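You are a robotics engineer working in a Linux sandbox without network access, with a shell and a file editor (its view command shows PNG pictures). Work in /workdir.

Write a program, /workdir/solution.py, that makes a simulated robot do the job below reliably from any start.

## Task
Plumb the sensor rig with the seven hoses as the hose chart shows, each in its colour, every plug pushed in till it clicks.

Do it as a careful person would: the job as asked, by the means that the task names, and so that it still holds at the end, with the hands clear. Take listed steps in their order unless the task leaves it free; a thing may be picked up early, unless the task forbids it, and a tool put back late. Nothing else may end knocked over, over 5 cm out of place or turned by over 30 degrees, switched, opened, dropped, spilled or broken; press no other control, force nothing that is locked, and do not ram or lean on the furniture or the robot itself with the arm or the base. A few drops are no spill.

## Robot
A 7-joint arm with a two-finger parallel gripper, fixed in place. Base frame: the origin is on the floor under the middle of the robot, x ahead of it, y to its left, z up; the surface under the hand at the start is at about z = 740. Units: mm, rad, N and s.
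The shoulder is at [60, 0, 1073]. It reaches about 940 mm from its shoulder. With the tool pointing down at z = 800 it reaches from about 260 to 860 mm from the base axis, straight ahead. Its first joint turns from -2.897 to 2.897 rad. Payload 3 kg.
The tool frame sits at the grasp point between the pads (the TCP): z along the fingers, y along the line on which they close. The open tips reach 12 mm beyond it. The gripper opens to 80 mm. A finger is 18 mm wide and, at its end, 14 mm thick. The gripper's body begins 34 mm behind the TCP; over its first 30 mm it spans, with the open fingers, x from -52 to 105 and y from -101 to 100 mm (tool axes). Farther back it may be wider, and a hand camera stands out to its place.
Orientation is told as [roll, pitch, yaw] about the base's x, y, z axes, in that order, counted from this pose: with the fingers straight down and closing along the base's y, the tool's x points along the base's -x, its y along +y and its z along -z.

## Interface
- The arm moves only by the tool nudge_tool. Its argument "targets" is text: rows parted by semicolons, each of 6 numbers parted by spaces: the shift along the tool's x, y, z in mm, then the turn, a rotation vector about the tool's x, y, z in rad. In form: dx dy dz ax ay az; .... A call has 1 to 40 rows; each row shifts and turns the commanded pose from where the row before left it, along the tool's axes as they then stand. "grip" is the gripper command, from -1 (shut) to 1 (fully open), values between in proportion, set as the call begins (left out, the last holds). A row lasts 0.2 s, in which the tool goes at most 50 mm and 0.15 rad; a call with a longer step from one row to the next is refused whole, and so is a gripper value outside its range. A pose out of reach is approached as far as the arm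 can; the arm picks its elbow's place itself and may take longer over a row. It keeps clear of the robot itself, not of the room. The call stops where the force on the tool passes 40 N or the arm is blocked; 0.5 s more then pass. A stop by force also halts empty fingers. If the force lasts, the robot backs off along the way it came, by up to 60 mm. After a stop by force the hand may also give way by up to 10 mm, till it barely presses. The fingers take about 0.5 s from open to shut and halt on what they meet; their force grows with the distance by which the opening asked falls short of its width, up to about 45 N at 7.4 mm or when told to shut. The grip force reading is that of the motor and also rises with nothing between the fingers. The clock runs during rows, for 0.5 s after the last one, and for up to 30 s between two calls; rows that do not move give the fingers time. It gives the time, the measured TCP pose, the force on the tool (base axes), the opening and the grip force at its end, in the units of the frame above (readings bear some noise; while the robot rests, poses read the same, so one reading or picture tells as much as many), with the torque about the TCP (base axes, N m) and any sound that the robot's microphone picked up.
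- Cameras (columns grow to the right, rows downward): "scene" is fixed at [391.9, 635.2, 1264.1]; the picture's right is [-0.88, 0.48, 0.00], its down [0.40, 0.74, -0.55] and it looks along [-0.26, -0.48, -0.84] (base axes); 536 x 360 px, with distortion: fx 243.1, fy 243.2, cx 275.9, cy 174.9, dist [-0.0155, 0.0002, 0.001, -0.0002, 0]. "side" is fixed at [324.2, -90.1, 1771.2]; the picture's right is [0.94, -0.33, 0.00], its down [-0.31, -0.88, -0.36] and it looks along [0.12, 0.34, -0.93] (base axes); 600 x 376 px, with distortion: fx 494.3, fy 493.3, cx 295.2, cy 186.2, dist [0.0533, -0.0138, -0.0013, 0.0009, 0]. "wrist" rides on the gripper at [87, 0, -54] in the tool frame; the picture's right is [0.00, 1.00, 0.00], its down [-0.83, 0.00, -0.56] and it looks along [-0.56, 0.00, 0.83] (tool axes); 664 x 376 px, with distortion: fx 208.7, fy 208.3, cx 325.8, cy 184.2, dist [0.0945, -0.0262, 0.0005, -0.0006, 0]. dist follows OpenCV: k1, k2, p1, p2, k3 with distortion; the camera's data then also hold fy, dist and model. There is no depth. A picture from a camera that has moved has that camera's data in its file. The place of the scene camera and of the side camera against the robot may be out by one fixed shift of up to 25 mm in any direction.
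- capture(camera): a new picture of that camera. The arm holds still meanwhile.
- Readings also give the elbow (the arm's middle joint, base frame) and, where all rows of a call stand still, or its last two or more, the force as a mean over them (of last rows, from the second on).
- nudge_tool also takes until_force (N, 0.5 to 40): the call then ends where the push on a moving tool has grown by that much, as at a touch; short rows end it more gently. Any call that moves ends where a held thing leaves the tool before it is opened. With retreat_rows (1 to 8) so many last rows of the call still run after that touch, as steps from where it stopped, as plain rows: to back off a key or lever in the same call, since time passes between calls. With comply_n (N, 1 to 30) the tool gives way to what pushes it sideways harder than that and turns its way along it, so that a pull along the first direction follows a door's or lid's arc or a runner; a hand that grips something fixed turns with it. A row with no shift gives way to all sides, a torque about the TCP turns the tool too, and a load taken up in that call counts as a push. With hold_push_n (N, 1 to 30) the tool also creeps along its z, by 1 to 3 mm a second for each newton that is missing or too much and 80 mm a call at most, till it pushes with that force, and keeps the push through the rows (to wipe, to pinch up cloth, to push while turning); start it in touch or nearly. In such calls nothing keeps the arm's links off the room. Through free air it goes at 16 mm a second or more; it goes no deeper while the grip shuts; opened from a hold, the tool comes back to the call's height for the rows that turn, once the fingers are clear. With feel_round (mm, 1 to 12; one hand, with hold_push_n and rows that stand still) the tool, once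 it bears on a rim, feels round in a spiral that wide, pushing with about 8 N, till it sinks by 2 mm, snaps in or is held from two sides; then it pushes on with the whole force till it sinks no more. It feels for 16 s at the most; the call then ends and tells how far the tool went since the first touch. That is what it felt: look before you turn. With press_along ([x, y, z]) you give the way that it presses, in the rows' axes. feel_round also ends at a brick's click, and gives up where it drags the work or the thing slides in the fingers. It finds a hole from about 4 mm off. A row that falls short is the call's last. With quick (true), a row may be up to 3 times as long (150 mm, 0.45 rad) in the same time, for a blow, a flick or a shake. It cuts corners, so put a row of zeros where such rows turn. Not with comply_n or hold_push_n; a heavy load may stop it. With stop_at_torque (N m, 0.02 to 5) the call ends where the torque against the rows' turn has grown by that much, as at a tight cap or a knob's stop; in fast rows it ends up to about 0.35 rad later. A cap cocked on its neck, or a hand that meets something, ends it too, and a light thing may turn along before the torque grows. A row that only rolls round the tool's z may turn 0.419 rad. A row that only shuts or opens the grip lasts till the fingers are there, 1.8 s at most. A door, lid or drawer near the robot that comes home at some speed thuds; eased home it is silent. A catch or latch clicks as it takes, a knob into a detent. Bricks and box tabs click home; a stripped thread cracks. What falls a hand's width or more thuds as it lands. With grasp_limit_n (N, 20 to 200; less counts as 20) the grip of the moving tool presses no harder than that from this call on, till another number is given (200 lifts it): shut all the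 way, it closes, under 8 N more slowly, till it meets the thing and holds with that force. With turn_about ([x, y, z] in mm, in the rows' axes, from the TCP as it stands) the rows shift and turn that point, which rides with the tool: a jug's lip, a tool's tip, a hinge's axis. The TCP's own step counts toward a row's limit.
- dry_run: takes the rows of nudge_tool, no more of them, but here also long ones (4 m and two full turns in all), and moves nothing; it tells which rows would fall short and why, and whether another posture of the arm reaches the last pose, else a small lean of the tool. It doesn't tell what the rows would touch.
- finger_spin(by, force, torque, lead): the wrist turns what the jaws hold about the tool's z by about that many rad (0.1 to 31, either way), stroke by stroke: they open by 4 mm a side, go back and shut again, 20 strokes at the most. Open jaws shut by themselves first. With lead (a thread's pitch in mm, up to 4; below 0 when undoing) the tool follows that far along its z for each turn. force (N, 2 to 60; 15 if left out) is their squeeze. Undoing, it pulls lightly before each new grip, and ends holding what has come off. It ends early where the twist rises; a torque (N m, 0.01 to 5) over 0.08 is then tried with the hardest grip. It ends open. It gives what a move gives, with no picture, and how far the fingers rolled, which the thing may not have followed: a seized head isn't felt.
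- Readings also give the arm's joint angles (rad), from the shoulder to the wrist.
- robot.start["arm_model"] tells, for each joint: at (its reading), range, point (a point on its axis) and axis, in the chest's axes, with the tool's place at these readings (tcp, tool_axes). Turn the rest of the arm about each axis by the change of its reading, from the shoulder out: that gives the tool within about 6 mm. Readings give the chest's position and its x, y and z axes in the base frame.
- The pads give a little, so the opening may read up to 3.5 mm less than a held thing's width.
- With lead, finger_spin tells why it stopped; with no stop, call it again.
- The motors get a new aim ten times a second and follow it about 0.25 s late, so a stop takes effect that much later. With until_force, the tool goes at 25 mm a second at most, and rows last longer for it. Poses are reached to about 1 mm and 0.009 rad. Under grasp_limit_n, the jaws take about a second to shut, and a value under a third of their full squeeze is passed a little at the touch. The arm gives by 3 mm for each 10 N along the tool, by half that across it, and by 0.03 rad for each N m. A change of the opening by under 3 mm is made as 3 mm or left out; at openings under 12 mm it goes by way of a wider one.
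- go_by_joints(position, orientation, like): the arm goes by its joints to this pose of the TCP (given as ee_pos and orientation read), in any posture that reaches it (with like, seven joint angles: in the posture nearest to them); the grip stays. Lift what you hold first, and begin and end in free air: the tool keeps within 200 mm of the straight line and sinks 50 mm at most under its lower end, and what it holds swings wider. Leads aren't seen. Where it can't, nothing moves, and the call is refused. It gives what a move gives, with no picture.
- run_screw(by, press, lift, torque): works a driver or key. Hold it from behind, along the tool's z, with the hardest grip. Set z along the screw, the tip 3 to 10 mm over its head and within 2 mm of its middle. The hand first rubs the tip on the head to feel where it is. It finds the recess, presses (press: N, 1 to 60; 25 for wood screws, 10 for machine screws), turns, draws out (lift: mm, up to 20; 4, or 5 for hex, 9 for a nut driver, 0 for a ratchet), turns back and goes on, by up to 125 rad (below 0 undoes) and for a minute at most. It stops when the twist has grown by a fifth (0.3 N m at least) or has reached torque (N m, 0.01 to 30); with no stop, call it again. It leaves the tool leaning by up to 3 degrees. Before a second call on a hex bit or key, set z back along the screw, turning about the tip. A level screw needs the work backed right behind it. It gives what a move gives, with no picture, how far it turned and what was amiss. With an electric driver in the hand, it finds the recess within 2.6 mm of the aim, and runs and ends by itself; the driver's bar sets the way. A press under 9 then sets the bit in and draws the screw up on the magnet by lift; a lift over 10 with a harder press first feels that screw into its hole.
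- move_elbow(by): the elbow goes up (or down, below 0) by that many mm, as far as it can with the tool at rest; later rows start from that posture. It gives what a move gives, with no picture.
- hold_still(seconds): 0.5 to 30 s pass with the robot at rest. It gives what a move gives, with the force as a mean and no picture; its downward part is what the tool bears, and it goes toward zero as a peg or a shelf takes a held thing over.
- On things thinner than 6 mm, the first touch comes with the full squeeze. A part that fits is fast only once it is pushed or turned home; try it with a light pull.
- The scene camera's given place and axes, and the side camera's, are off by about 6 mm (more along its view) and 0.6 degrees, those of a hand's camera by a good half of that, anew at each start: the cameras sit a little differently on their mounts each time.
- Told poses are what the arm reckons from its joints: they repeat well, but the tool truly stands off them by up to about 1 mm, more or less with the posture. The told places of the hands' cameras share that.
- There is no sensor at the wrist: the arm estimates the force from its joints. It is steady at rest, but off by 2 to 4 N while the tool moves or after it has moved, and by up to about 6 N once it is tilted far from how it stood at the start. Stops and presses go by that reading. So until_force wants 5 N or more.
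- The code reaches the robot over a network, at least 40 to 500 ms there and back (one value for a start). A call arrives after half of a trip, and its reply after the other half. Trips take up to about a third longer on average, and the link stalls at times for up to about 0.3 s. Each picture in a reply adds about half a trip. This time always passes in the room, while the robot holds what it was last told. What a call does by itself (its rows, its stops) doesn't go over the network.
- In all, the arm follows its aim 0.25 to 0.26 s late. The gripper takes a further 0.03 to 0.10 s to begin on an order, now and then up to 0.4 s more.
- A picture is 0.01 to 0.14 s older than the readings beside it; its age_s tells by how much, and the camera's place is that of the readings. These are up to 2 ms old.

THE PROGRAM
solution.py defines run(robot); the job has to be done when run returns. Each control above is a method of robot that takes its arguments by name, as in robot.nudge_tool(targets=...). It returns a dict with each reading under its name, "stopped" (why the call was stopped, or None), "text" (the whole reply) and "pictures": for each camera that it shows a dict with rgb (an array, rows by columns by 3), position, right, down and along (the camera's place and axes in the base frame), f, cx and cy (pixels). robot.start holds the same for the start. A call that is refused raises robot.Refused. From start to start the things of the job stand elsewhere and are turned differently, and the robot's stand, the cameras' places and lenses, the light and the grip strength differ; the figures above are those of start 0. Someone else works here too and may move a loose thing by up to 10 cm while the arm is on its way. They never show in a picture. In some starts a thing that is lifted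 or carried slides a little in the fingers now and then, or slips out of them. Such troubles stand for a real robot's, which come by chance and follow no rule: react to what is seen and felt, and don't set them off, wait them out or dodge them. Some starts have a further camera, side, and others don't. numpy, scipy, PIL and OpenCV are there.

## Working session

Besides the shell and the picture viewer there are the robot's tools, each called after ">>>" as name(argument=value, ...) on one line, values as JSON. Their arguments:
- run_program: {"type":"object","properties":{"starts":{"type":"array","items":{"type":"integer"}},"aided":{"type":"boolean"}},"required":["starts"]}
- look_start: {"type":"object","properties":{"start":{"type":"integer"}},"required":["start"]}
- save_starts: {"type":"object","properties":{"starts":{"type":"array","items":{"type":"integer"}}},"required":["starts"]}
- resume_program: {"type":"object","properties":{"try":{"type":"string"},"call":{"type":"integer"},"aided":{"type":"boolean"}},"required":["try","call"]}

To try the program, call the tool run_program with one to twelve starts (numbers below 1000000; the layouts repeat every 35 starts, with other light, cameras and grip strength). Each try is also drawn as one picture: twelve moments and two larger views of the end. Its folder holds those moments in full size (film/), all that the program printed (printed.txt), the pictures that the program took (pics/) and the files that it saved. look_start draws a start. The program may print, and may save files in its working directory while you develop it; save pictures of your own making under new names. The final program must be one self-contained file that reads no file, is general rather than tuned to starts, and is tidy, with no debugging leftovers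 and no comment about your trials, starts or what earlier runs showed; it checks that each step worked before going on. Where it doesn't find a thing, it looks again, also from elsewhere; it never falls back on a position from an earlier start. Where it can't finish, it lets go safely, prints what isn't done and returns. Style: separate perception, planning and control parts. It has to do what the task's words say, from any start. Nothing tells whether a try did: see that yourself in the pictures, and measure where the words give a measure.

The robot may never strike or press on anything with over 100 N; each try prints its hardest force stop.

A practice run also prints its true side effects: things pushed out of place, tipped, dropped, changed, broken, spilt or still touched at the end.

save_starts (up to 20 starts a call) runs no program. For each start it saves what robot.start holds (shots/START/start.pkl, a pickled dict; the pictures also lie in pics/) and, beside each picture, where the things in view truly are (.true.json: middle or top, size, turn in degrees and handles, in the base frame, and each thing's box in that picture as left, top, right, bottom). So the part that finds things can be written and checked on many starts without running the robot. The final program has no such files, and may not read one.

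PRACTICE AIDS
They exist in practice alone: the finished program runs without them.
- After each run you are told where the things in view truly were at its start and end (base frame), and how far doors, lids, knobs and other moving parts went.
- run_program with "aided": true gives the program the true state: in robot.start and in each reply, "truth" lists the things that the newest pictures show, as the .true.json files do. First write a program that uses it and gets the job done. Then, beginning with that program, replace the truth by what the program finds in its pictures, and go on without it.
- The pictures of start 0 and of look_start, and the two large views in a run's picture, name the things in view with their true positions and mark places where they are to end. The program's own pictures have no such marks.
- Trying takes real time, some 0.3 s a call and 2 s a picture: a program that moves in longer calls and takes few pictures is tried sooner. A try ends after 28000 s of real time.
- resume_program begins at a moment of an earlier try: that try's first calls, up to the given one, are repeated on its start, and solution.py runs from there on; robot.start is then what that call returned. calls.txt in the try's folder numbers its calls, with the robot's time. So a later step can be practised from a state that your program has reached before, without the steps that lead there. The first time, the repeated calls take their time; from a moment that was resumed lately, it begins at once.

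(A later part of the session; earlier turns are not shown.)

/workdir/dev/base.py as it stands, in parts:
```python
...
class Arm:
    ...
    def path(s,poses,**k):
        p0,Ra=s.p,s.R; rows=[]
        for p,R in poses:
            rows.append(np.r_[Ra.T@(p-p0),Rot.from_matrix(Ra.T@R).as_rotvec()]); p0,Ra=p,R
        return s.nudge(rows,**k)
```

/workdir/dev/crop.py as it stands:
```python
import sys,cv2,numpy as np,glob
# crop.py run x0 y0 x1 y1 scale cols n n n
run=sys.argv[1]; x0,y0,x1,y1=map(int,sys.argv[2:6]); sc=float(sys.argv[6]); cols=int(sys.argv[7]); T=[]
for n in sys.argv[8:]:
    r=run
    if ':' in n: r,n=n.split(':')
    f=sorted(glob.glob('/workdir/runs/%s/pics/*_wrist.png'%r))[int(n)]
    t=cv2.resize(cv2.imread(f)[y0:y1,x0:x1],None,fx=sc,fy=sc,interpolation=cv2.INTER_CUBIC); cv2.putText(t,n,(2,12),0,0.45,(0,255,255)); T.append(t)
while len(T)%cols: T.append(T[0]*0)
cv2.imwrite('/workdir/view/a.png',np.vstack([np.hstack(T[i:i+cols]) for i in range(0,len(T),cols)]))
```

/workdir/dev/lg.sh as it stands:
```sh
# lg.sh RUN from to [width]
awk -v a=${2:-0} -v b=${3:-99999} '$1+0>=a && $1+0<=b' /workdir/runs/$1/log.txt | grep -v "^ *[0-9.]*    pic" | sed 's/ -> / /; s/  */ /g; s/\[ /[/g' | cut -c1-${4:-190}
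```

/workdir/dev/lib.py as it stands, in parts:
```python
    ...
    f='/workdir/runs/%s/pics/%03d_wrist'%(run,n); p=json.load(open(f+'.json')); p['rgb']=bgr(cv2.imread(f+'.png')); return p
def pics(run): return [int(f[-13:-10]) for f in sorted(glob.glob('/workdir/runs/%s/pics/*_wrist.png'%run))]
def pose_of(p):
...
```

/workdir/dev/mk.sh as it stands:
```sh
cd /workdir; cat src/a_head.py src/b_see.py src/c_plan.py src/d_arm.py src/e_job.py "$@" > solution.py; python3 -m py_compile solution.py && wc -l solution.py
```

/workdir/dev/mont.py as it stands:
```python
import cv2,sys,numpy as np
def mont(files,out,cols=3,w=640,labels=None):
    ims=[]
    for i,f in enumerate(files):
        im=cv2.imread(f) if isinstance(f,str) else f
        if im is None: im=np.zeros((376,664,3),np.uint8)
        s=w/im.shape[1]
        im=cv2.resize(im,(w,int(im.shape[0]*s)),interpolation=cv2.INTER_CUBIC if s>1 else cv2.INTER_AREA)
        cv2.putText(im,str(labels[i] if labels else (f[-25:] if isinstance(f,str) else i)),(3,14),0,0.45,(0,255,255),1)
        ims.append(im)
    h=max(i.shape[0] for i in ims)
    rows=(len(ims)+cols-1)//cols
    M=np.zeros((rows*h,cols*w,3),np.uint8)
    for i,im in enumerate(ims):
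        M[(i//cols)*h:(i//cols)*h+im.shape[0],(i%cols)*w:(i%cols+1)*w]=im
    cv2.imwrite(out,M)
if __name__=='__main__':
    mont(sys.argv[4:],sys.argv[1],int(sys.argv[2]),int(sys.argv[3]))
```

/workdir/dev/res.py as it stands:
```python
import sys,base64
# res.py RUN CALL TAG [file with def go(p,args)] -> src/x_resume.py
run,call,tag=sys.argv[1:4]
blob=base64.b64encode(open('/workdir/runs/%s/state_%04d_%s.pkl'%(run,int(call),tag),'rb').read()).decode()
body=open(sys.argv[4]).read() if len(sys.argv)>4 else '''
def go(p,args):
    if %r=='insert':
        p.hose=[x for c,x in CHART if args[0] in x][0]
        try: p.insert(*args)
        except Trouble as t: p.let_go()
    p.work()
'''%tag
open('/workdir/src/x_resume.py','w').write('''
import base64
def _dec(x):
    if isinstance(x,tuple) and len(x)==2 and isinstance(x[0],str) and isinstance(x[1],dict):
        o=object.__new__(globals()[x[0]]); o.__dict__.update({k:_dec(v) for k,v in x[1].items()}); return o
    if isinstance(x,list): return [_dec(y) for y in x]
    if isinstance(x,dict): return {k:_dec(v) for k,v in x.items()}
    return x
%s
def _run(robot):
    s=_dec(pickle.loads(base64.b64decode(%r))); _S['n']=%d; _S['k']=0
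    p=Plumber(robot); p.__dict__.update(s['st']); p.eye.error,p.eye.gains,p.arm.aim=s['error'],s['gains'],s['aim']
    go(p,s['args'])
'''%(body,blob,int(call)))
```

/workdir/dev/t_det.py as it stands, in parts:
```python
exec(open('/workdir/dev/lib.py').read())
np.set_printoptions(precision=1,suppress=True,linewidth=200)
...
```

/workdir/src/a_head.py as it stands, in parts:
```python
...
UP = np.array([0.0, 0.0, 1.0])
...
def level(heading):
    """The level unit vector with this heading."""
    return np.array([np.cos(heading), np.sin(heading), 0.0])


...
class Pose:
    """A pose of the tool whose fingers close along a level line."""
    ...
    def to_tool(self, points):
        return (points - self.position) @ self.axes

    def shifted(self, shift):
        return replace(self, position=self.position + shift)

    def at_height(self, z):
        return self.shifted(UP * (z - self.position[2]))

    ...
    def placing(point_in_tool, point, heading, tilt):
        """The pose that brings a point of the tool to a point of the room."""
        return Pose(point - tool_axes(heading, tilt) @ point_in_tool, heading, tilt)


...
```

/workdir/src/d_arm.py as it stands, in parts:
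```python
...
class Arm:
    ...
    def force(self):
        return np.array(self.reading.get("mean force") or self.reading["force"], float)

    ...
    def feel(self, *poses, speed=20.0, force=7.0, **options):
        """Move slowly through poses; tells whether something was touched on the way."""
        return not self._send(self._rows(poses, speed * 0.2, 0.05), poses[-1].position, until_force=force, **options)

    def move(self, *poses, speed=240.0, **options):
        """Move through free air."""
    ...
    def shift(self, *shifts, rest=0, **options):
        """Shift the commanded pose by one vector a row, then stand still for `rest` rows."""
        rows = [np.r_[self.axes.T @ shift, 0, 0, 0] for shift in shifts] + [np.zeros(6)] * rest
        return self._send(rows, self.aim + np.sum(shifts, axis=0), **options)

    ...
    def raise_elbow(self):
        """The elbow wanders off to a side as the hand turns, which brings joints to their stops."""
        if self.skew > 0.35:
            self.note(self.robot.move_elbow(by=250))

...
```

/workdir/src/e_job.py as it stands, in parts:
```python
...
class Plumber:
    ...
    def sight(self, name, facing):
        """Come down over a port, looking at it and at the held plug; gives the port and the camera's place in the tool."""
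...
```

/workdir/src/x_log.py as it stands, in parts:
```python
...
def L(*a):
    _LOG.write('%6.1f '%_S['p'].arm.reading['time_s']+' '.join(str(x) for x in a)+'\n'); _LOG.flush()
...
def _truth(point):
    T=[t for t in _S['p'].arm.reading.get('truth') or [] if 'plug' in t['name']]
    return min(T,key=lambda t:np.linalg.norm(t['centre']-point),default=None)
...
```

```bash
cd /workdir; tail -27 runs/023_start10/log.txt; python3 dev/crop.py 023_start10 250 110 400 330 3 2 1 2
```

```text
 696.4    pic 2
 696.4 sight slide -1.4 y 1.0 score 0.56 port 0.44 [-1.4  2.6  0. ] pic 2
 702.9    gauge_tip 0.13 0.1 Hold([-4.   1.   9.1] 45) ball [-0.1  3.9  2.6] true [-7.   5.3 18. ] hand [-2.  -0.4 10.6] tilt 28 F [-1.5 -0.9  0.2] 
 842.1 -6,0: -5.1 -0.4 0.0 t28 F0,1,1
-5,0: -5.0 0.2 -0.1 t28 F-0,0,-1
-4,0: -4.0 -0.2 -1.9 t32 F-1,1,1
-3,0: -3.6 0.0 -1.8 t31 F-1,0,1
-2,0: -2.8 0.0 -2.8 t30 F-2,2,4
-1,0: -1.3 -0.1 -3.9 t30 F-2,0,2
0,0: 0.0 -0.1 -2.1 t30 F-0,1,0
1,0: 1.0 0.4 -1.4 t31 F-1,1,0
2,0: 1.8 -0.2 -1.3 t30 F-2,1,-0
3,0: 3.1 0.3 -1.4 t31 F-0,1,-1
4,0: 4.0 -0.3 -1.4 t31 F-1,1,1
5,0: 5.3 -0.2 -1.5 t31 F-1,2,1
6,0: 5.9 0.4 -1.6 t31 F-1,-0,1
0.5,-5: 0.2 -5.1 -1.6 t31 F0,1,0
0.5,-4: 0.6 -3.5 -1.4 t31 F-1,1,-1
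0.5,-3: 1.0 -2.9 -1.6 t32 F-2,0,-1
0.5,-2: 0.2 -2.5 -1.5 t32 F-1,1,-1
0.5,-1: 0.3 -0.5 -2.1 t34 F-2,0,-0
0.5,0: 0.4 -0.4 -2.1 t34 F-0,2,-1
0.5,1: 0.3 1.2 -2.2 t35 F-1,2,-0
0.5,2: 1.2 1.9 -2.2 t35 F-2,0,0
0.5,3: 0.3 3.0 -2.4 t35 F-1,1,1
0.5,4: 0.6 3.7 -2.6 t35 F-2,1,0
0.5,5: 0.3 5.1 -2.5 t35 F-1,2,2Traceback (most recent call last):
  File "/workdir/dev/crop.py", line 7, in <module>
    f=sorted(glob.glob('/workdir/runs/%s/pics/*_wrist.png'%r))[int(n)]
      ~~~~~~~~~~~~~~~~~~~~~~~~~~~~~~~~~~~~~~~~~~~~~~~~~~~~~~~~^^^^^^^^
IndexError: list index out of range
```

View /workdir/view/a.png

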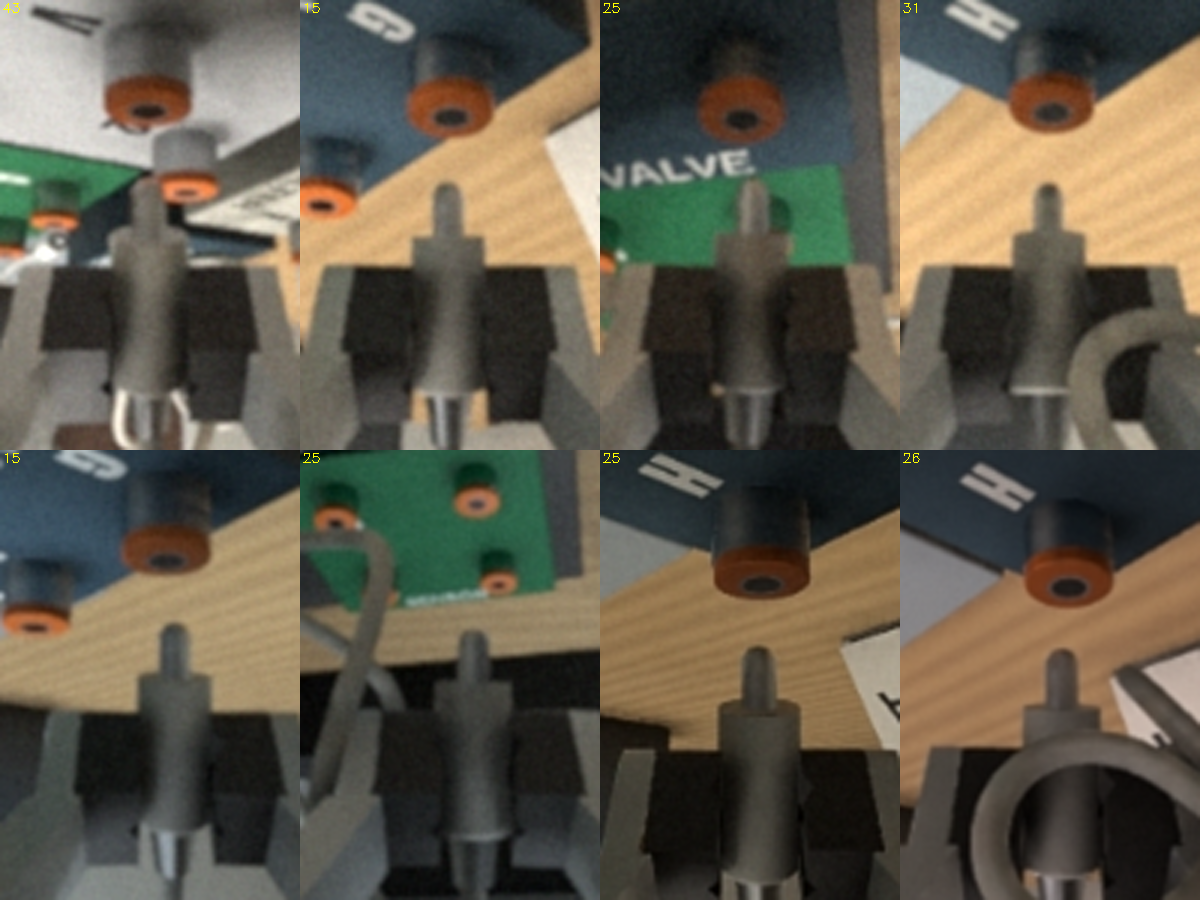

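```bash
cd /workdir; cat > /tmp/go1.py <<'E'
def go(p,args):
    name,ins=args; arm=p.arm; facing=(ins.home.heading,ins.home.tilt)
    arm.raise_elbow()
    port,camera=p.sight(name,facing)
    B=_S['B']; a=level(facing[0]); l=level(facing[0]+np.pi/2); out=[]
    def st(tag=''):
        t=_truth(arm.pose.position); c=np.array(t['centre'])
        out.append(' '.join(map(str,(tag,'tcp',((arm.pose.position-port)@B),'c',((c-port)@B),'hand',arm.pose.to_tool(c)[[0,2]],'t',t['tilt'],'F',(arm.force@B).round()))))
    pose=Pose.placing(p.holding.ball,port-14*a-3*UP,*facing)
    arm.move(pose.shifted(UP*14),speed=40); arm.feel(pose,speed=10); st('down')
    for i in range(9):
        arm.shift(a*1+UP*0.12,a*1+UP*0.12,rest=2); st()
    arm.shift(-a*1.5,-a*1.5,rest=2); st('back')
    arm.shift(*[UP*3]*4); arm.aim=arm.pose.position; p0=arm.pose
    for x in (6,8,10,11,12,13,14,16,18,20,22,24):
        q=p0.shifted(a*x); arm.move(arm.pose.at_height(q.position[2]),q,speed=25); arm.move(q); arm.feel(q.shifted(UP*-14),speed=5,force=6); st('dab')
    L('\n'+'\n'.join(out))
E
python3 dev/res.py 019_start10 365 insert /tmp/go1.py; sh dev/mk.sh src/x_log.py src/x_resume.py
```

```text
1520 solution.py
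```

>>> resume_program(try="019_start10", call=365, aided=true)

```text
start 10: the program ran to its end; ended at 782 s after 54 calls; force stops 0; side effects: rig hose yellow4 a is still touched; rig hose blue6 is still touched; picture: runs/024_start10/film.png
truly, at the start (base frame, mm): red hose middle [505.0, 155.0, 751.0]; red hose plug middle [501.0, 61.0, 754.0], turned 9.0 degrees; red hose plug middle [538.0, 67.0, 754.0], turned -170.0 degrees; white hose middle [648.0, -513.0, 751.0]; white hose plug middle [633.0, -420.0, 754.0], turned 178.0 degrees; white hose plug middle [671.0, -422.0, 754.0], turned -3.0 degrees; white hose middle [558.0, -509.0, 751.0]; white hose plug middle [544.0, -416.0, 754.0], turned 178.0 degrees; white hose plug middle [582.0, -418.0, 754.0], turned -3.0 degrees; white hose middle [468.0, -504.0, 751.0]; white hose plug middle [454.0, -411.0, 754.0], turned 178.0 degrees; white hose plug middle [492.0, -413.0, 754.0], turned -3.0 degrees; yellow hose middle [433.0, 142.0, 751.0]; yellow hose plug middle [430.0, 49.0, 754.0], turned -169.0 degrees; yellow hose plug middle [467.0, 55.0, 754.0], turned -169.0 degrees; green hose middle [647.0, 177.0, 751.0]
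truly, at the end (base frame, mm): red hose middle [505.0, 155.0, 751.0]; red hose plug middle [501.0, 61.0, 755.0], turned 8.0 degrees; red hose plug middle [538.0, 67.0, 755.0], turned -170.0 degrees; white hose middle [648.0, -513.0, 751.0]; white hose plug middle [633.0, -420.0, 755.0], turned -17.0 degrees; white hose plug middle [671.0, -422.0, 755.0], turned -5.0 degrees; white hose middle [675.0, -268.0, 847.0]; white hose plug middle [637.0, -270.0, 810.0], turned 141.0 degrees; white hose plug middle [636.0, -208.0, 810.0], turned 71.0 degrees; white hose middle [599.0, -215.0, 846.0]; white hose plug middle [639.0, -317.0, 810.0], turned -6.0 degrees; white hose plug middle [526.0, -137.0, 806.0], turned 88.0 degrees; yellow hose middle [525.0, -328.0, 826.0]; yellow hose plug middle [499.0, -245.0, 804.0], turned -90.0 degrees; yellow hose plug middle [462.0, -429.0, 759.0], turned 49.0 degrees; green hose middle [647.0, 177.0, 751.0]
seated 4AFGHV
```

```bash
cd /workdir; grep -v " pic" $(ls -d runs/*/ | tail -1)log.txt | tail -28 | sed 's/  */ /g; s/\[ /[/g'
```

```text
 692.3 elbow q [0.4 0.1 -0.9 2.5 -0.4 0.4 1.3] skew 0.78 > q [0.4 0.1 -0.9 2.5 -0.4 0.4 1.3] skew 0.78 
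 782.1 
down tcp [-14.7 0.6 22.1] c [-20.3 0.8 13. ] hand [-2.2 10.5] t 28 F [-0. 1. 2.]
 tcp [-13.3 1. 22.6] c [-19.3 0.6 13. ] hand [-2.4 11.1] t 28 F [-4. -0. 1.]
 tcp [-13. 1. 22.9] c [-19.3 0.6 13. ] hand [-2.5 11.5] t 26 F [-8. 1. 1.]
 tcp [-11.6 0.9 23.5] c [-17.4 0.3 14. ] hand [-2.1 10.9] t 22 F [-8. 1. 1.]
 tcp [-9.1 0.2 23.6] c [-16.4 0.1 14. ] hand [-3.4 11.5] t 17 F [-9. 0. 2.]
 tcp [-7. 0.6 24.1] c [-14.2 0.7 14. ] hand [-3.3 12. ] t 12 F [-7. -0. 2.]
 tcp [-4.8 0.8 24.3] c [-13.2 0.6 14. ] hand [-4.3 12.6] t 7 F [-7. -1. 2.]
 tcp [-2.6 0.5 24.6] c [-11.3 0.2 14. ] hand [-4.4 13. ] t 3 F [-7. 0. 1.]
 tcp [-0.8 0.6 24.6] c [-10.1 1. 14. ] hand [-5.1 13.2] t 2 F [-6. -0. 1.]
 tcp [1.2 0.9 24.9] c [-9.1 0.9 15. ] hand [-6.3 12.9] t 7 F [-7. -1. 1.]
back tcp [0.3 0.8 24.3] c [-10.1 1. 14. ] hand [-6.3 13.2] t 7 F [-1. 0. 1.]
dab tcp [6.9 0.4 30.1] c [-3.2 -0.2 20. ] hand [-6.1 13. ] t 6 F [0. 0. -1.]
dab tcp [8.1 1.5 30. ] c [-1.9 1.6 20. ] hand [-6. 12.8] t 6 F [-2. -0. 0.]
dab tcp [10.7 0.6 28.9] c [0.1 1.3 19. ] hand [-6.6 12.9] t 6 F [-2. 1. 1.]
dab tcp [11.8 1.1 28.6] c [2. 0.9 18. ] hand [-5.6 13.3] t 5 F [0. 0. 1.]
dab tcp [12.1 1.1 28.5] c [2. 0.9 18. ] hand [-5.9 13.3] t 5 F [-0. 2. 2.]
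dab tcp [13.1 1. 28.1] c [3. 0.7 18. ] hand [-6. 12.9] t 8 F [-1. 2. -1.]
dab tcp [14.9 1.1 28.2] c [4. 0.6 18. ] hand [-6.7 13.3] t 11 F [-2. 0. -0.]
dab tcp [16.4 0.9 28.2] c [5.2 1.4 18. ] hand [-7. 13.4] t 15 F [0. 2. -0.]
dab tcp [17.8 1. 27.5] c [6.2 1.2 17. ] hand [-7.5 13.8] t 18 F [-1. 1. 0.]
dab tcp [20.5 0.9 29. ] c [9.1 0.7 19. ] hand [-7.3 13.3] t 18 F [-1. 2. 1.]
dab tcp [22.7 0.3 29. ] c [11.1 0.3 19. ] hand [-7.5 13.3] t 18 F [-1. 1. 0.]
dab tcp [24.2 0.4 28.9] c [12.1 0.2 19. ] hand [-7.9 13.5] t 19 F [1. 1. -1.]
```

```bash
cd /workdir; python3 dev/crop.py 019_start2 166 60 486 340 1.25 3 39 40 53 54 57 58 && echo ok; sh dev/lg.sh 019_start2 715 790 170 | head -14
```

```text
ok
 722.7 >> plug_next [yellow] call 408 q [0.5 -0. -0.2 2.6 -0.7 0.5 1.6] skew 0.08
 727.5 loose_plugs [Plug([-58 -299 15] h215 r-0 s0.75)]
 741.0 pick Plug([-57 -299 15] h216 r0 s0.82)
 741.0 >> carry [Pose([31 -39 84] h54 t20) [526.2 115.8 783.4]] call 423 q [0.4 0.8 -0.2 1.9 -0.8 0.9 -0.7] skew 0.15
 757.3 >> insert [2 Ins(Pose([31 -39 84] h54 t20))] call 425 q [-1.2 -0.8 1.8 2.3 0.6 0.9 1.5] skew 1.82
 759.1 elbow q [-1.2 -0.8 1.8 2.3 0.6 0.9 1.5] skew 1.82 > q [-1.7 -0.3 2.2 2.3 -0.1 0.8 2. ] skew 2.26 
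 762.5 sight slide -3.4 y -0.3 score 0.48 port 0.89 [-0.6 0.3 0. ] pic 60
 768.4 gauge_tip 2.87 -1.2 Hold([-5.7 -0.3 8.1] 52) ball [-3.6 5.5 2.6] true [-9.1 5.3 19.6] hand [-4.7 -0.1 9.3] tilt 26 F [-1. -1.7 -0.4] 
 773.9 find_hole True 1.9 ball [-0.1 -0.2 0.7] true [-6. -0.3 17.6] hand [-5.2 -0.2 9.7] tilt 26 F [-2.6 -0.9 1.7] 
 779.4 swing None ball [-5.9 -0.1 -0. ] true [-4.9 0.5 18.6] hand [-5.5 -0.9 9.1] tilt 18 F [-1.4 -0.5 2.4] 
```

View /workdir/view/a.png

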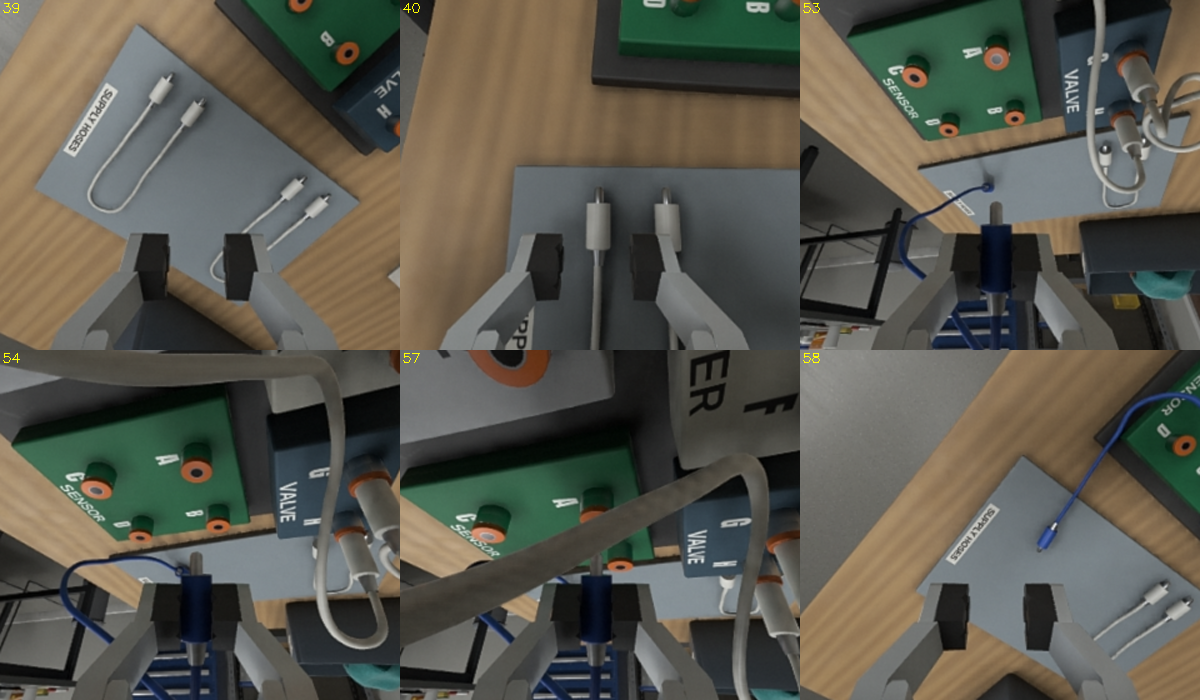

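```bash
cd /workdir; ls runs/019_start2/pics | wc -l; ls runs/019_start2/pics | head -12 | tr '\n' ' '; ls runs/019_start2/pics/*_wrist.png | wc -l; grep -c " pic [0-9]*$" runs/019_start2/log.txt; grep "   pic" runs/019_start2/log.txt | head -20 | tr -s ' ' | tr '\n' ';'; ls runs/023_start10/pics; grep -n capture runs/019_start2/calls.txt | head -5;  grep -c capture runs/019_start2/calls.txt; du -sh runs; df -h /workdir | tail -1
```

```text
252
000_scene.json 000_scene.png 000_side.json 000_side.png 000_wrist.json 000_wrist.png 005_wrist.json 005_wrist.png 008_wrist.json 008_wrist.png 012_wrist.json 012_wrist.png 124
146
 5.4 pic 1; 8.9 pic 2; 12.4 pic 3; 14.9 pic 4; 19.3 pic 5; 22.0 pic 6; 24.6 pic 7; 47.3 pic 8; 49.9 pic 9; 51.9 pic 10; 65.6 pic 11; 67.7 pic 12; 76.5 pic 13; 106.8 pic 14; 108.5 pic 15; 110.0 pic 16; 143.1 pic 17; 145.7 pic 18; 155.1 pic 19; 176.5 pic 20;414_wrist.json
414_wrist.png
416_wrist.json
416_wrist.png
4:4 5.6 s capture
7:7 9.1 s capture
10:10 12.6 s capture
13:13 15.1 s capture
16:16 19.6 s capture
123
1.3G	runs
/dev/vda        252G  2.8G   79G   4% /
```

```bash
cd /workdir; python3 - <<'E'
s=open('dev/crop.py').read()
s=s.replace("f=sorted(glob.glob('/workdir/runs/%s/pics/*_wrist.png'%r))[int(n)]","F=sorted(glob.glob('/workdir/runs/%s/pics/*_wrist.png'%r),key=lambda f:int(f.split('/')[-1][:-10])); f=F[int(n)-(not F[0].endswith('/000_wrist.png'))]")
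s="import os\nif os.path.exists('/workdir/view/a.png'): os.remove('/workdir/view/a.png')\n"+s
open('dev/crop.py','w').write(s)
s=open('dev/lib.py').read()
s=s.replace("def pics(run): return [int(f[-13:-10]) for f in sorted(glob.glob('/workdir/runs/%s/pics/*_wrist.png'%run))]","def pics(run): return sorted({0}|{int(f.split('/')[-1][:-10]) for f in glob.glob('/workdir/runs/%s/pics/*_wrist.png'%run)})")
open('dev/lib.py','w').write(s)
E
for s in 2 26 32 19; do python3 dev/sm.py 019_start$s | grep ">2 " | cut -c1-110; done
python3 dev/crop.py 019_start2 226 100 426 320 1.5 4 57 58 59 60 63 64 65 66
```

```text
741 [-57 -299 15] h216 >2 h54 t20 #425 |s-3.4/0.48 k60 g-1.2 L52 t26 f1.9 ~t18 NO11 t19 ~t20 NO11 t33 ~t32 NO1
890 [-50 -319 15] h228 >2 h54 t20 #511 |s-4.6/0.54 k66 g-2.1 L58 t19 |s0.3/0.62 k68 g0.1 L58 t19 f2.4 ~t11 NO1
723 [-49 -291 14] h218 >2 h62 t25 #356 |s-5.1/0.52 k60 g-0.9 L48 t23 f-0.2 0.1 1.7 ~t18 NO11 t12 ~t13 NO11 t13
998 [-54 -297 14] h300 >2 h62 t20 #507
1714 [-67 -318 14] h279 >2 h90 t20 #883 |s-0.9/0.33 k145 g-0.2 L46 t3 f0.5 1.7 ~t11 NO11 t15
1039 [-15 -307 14] h236 >2 h64 t20 #509 |s-5.9/0.54 k74 g-0.8 L50 t25 f0.9 0.0 1.3 ~t17 NO11 t14
1283 [23 -335 14] h244 >2 h64 t20 #643 |s-8.1/0.57 k95 g-1.0 L53 t21 f1.6 ~t18 NO11 t14
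1523 [3 -328 14] h311 >2 h64 t20 #772 |s-1.6/0.47 k116 g0.2 L44 t0 f-0.1 0.0 -0.1 0.1 0.1 0.1 0.0 0.4 0.2 |s-0
1753 [8 -306 14] h336 >2 h94 t25 #894 |s-0.4/0.63 k124 g-0.6 L44 t25 f1.2 ~t9
767 [-130 -289 14] h206 >2 h89 t20 #485 |s-0.2/0.56 k66 g-0.5 L47 t26 f2.8 ~t6 OK11
```

View /workdir/view/a.png

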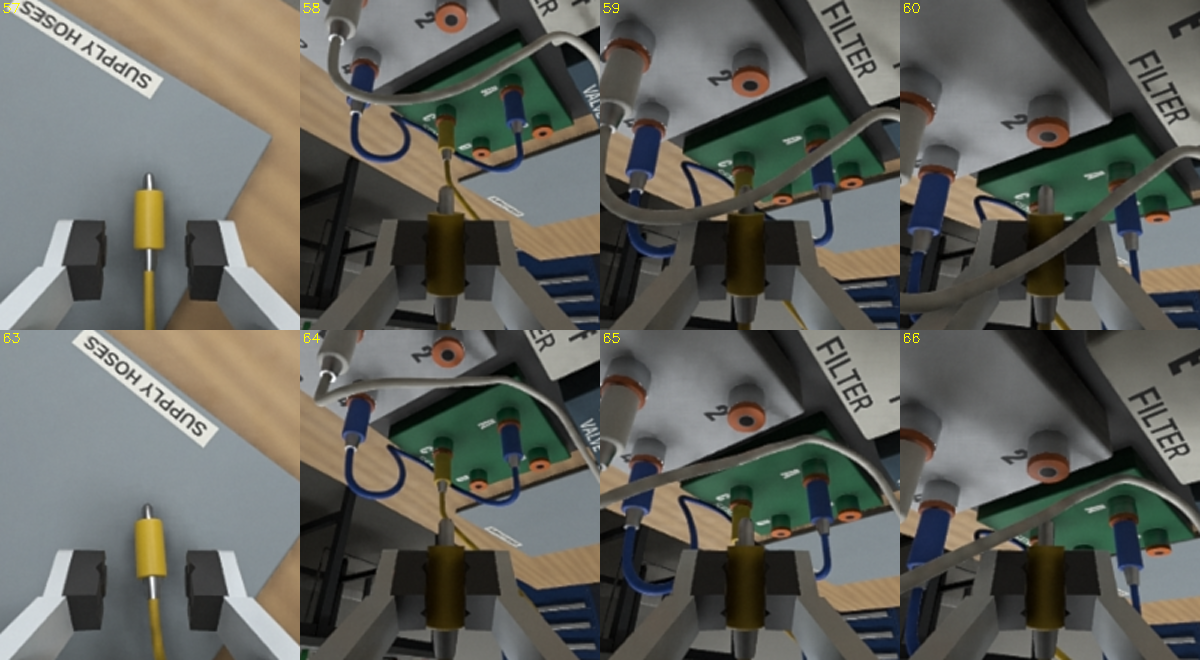

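```bash
cd /workdir; python3 dev/sm.py 019_start22 | tail -32 | head -22 | cut -c1-170; ls runs/019_start22/state_*insert* | tail -3; ls runs/019_start22/film
```

```text
947 [24 230 14] h243 >1 h278 t20 #474 |s-2.0/0.62 k64 g-0.2 L46 t25 f0.8 0.2 1.5 ~t2 OK8
1050 [12 237 14] h62 >B h268 t20 #523 |s-0.3/0.70 k70 g-1.0 L50 t26 f0.6 0.5 0.6 0.4 0.5 1.0 0.2 0.9 0.9 |s-0.1/0.67 k72 g- -4.2 L46 t26 f0.5 -0.4 -0.1 -0.8 0.9 ~t3 OK8
1226 [153 165 14] h244 >3 h268 t25 #620 |s-1.6/0.59 k78 g-0.1 L41 f1.4 ~ OK7
1322 [1 227 14] h45 >D h268 t20 #663 |s-4.6/0.60 k84 g0.3 L43 f1.5 ~ OK8
1416 [-194 -263 14] h73 >E h228 t20 #712 |s-1.1/0.23 k90 g0.1 L45 t28 f2.8 ~t3 OK6
   1494 caught Pose([101 -28 156] h228 t21) F [-1.2 -1.8 -2.4]
   1499 caught Pose([122 -4 155] h227 t22) F [-1. -4.3 -4.4]
   1503 caught Pose([135 10 150] h227 t22) F [0.5 -5.7 -3.5]
   1508 caught Pose([147 -3 149] h225 t24) F [-0.8 -2.3 -2.8]
   1540 #761 Pose([227 152 28] h63 t-35) F [-1.1, -1.7, 1.1] 0.0 stopped in row 1: the force on the tool passed its limit at 40 N (th
   1542 pick TROUBLE the grasp missed the barrel Pose([227 152 28] h63 t-35)
1576 [232 160 6] h79 >P h88 t20 #782 |s6.7/0.26 k99
   1619 insert TROUBLE the plug's tip was not felt Pose([104 49 121] h88 t20)
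   1619 plan_set_down Plug([189 179 14] h68 r0 s0.00)
   1626 #801 Pose([186 169 171] h69 t-40) F [0.6, -1.5, -0.2] 0.0 thud stopped in row 13: the held thing left the tool; the commanded
   1626 carry TROUBLE stopped in row 13: the held thing left the tool; the commanded pose is now the measured one Pose([186 169 171] 
   1626 set_down TROUBLE stopped in row 13: the held thing left the tool; the commanded pose is now the measured one Pose([186 169 17
   1639 unfold None
   1671 pick TROUBLE the white plug is no longer where it was Pose([-35 52 120] h176 t-25)
   1678 caught Pose([-37 49 180] h176 t-25) F [4.1 -4.7 -2.4]
   1683 #828 Pose([172 127 188] h171 t-13) F [1.4, -14.1, -9.7] 28.0 (dry2)
   1686 pick TROUBLE the white plug cannot be reached Pose([221 207 203] h172 t-11)
runs/019_start22/state_0663_insert.pkl
runs/019_start22/state_0712_insert.pkl
runs/019_start22/state_0782_insert.pkl
00_0s.png
01_69s.png
02_117s.png
03_195s.png
04_272s.png
05_427s.png
06_599s.png
07_876s.png
08_1027s.png
09_1266s.png
10_1486s.png
11_1803s.png
```

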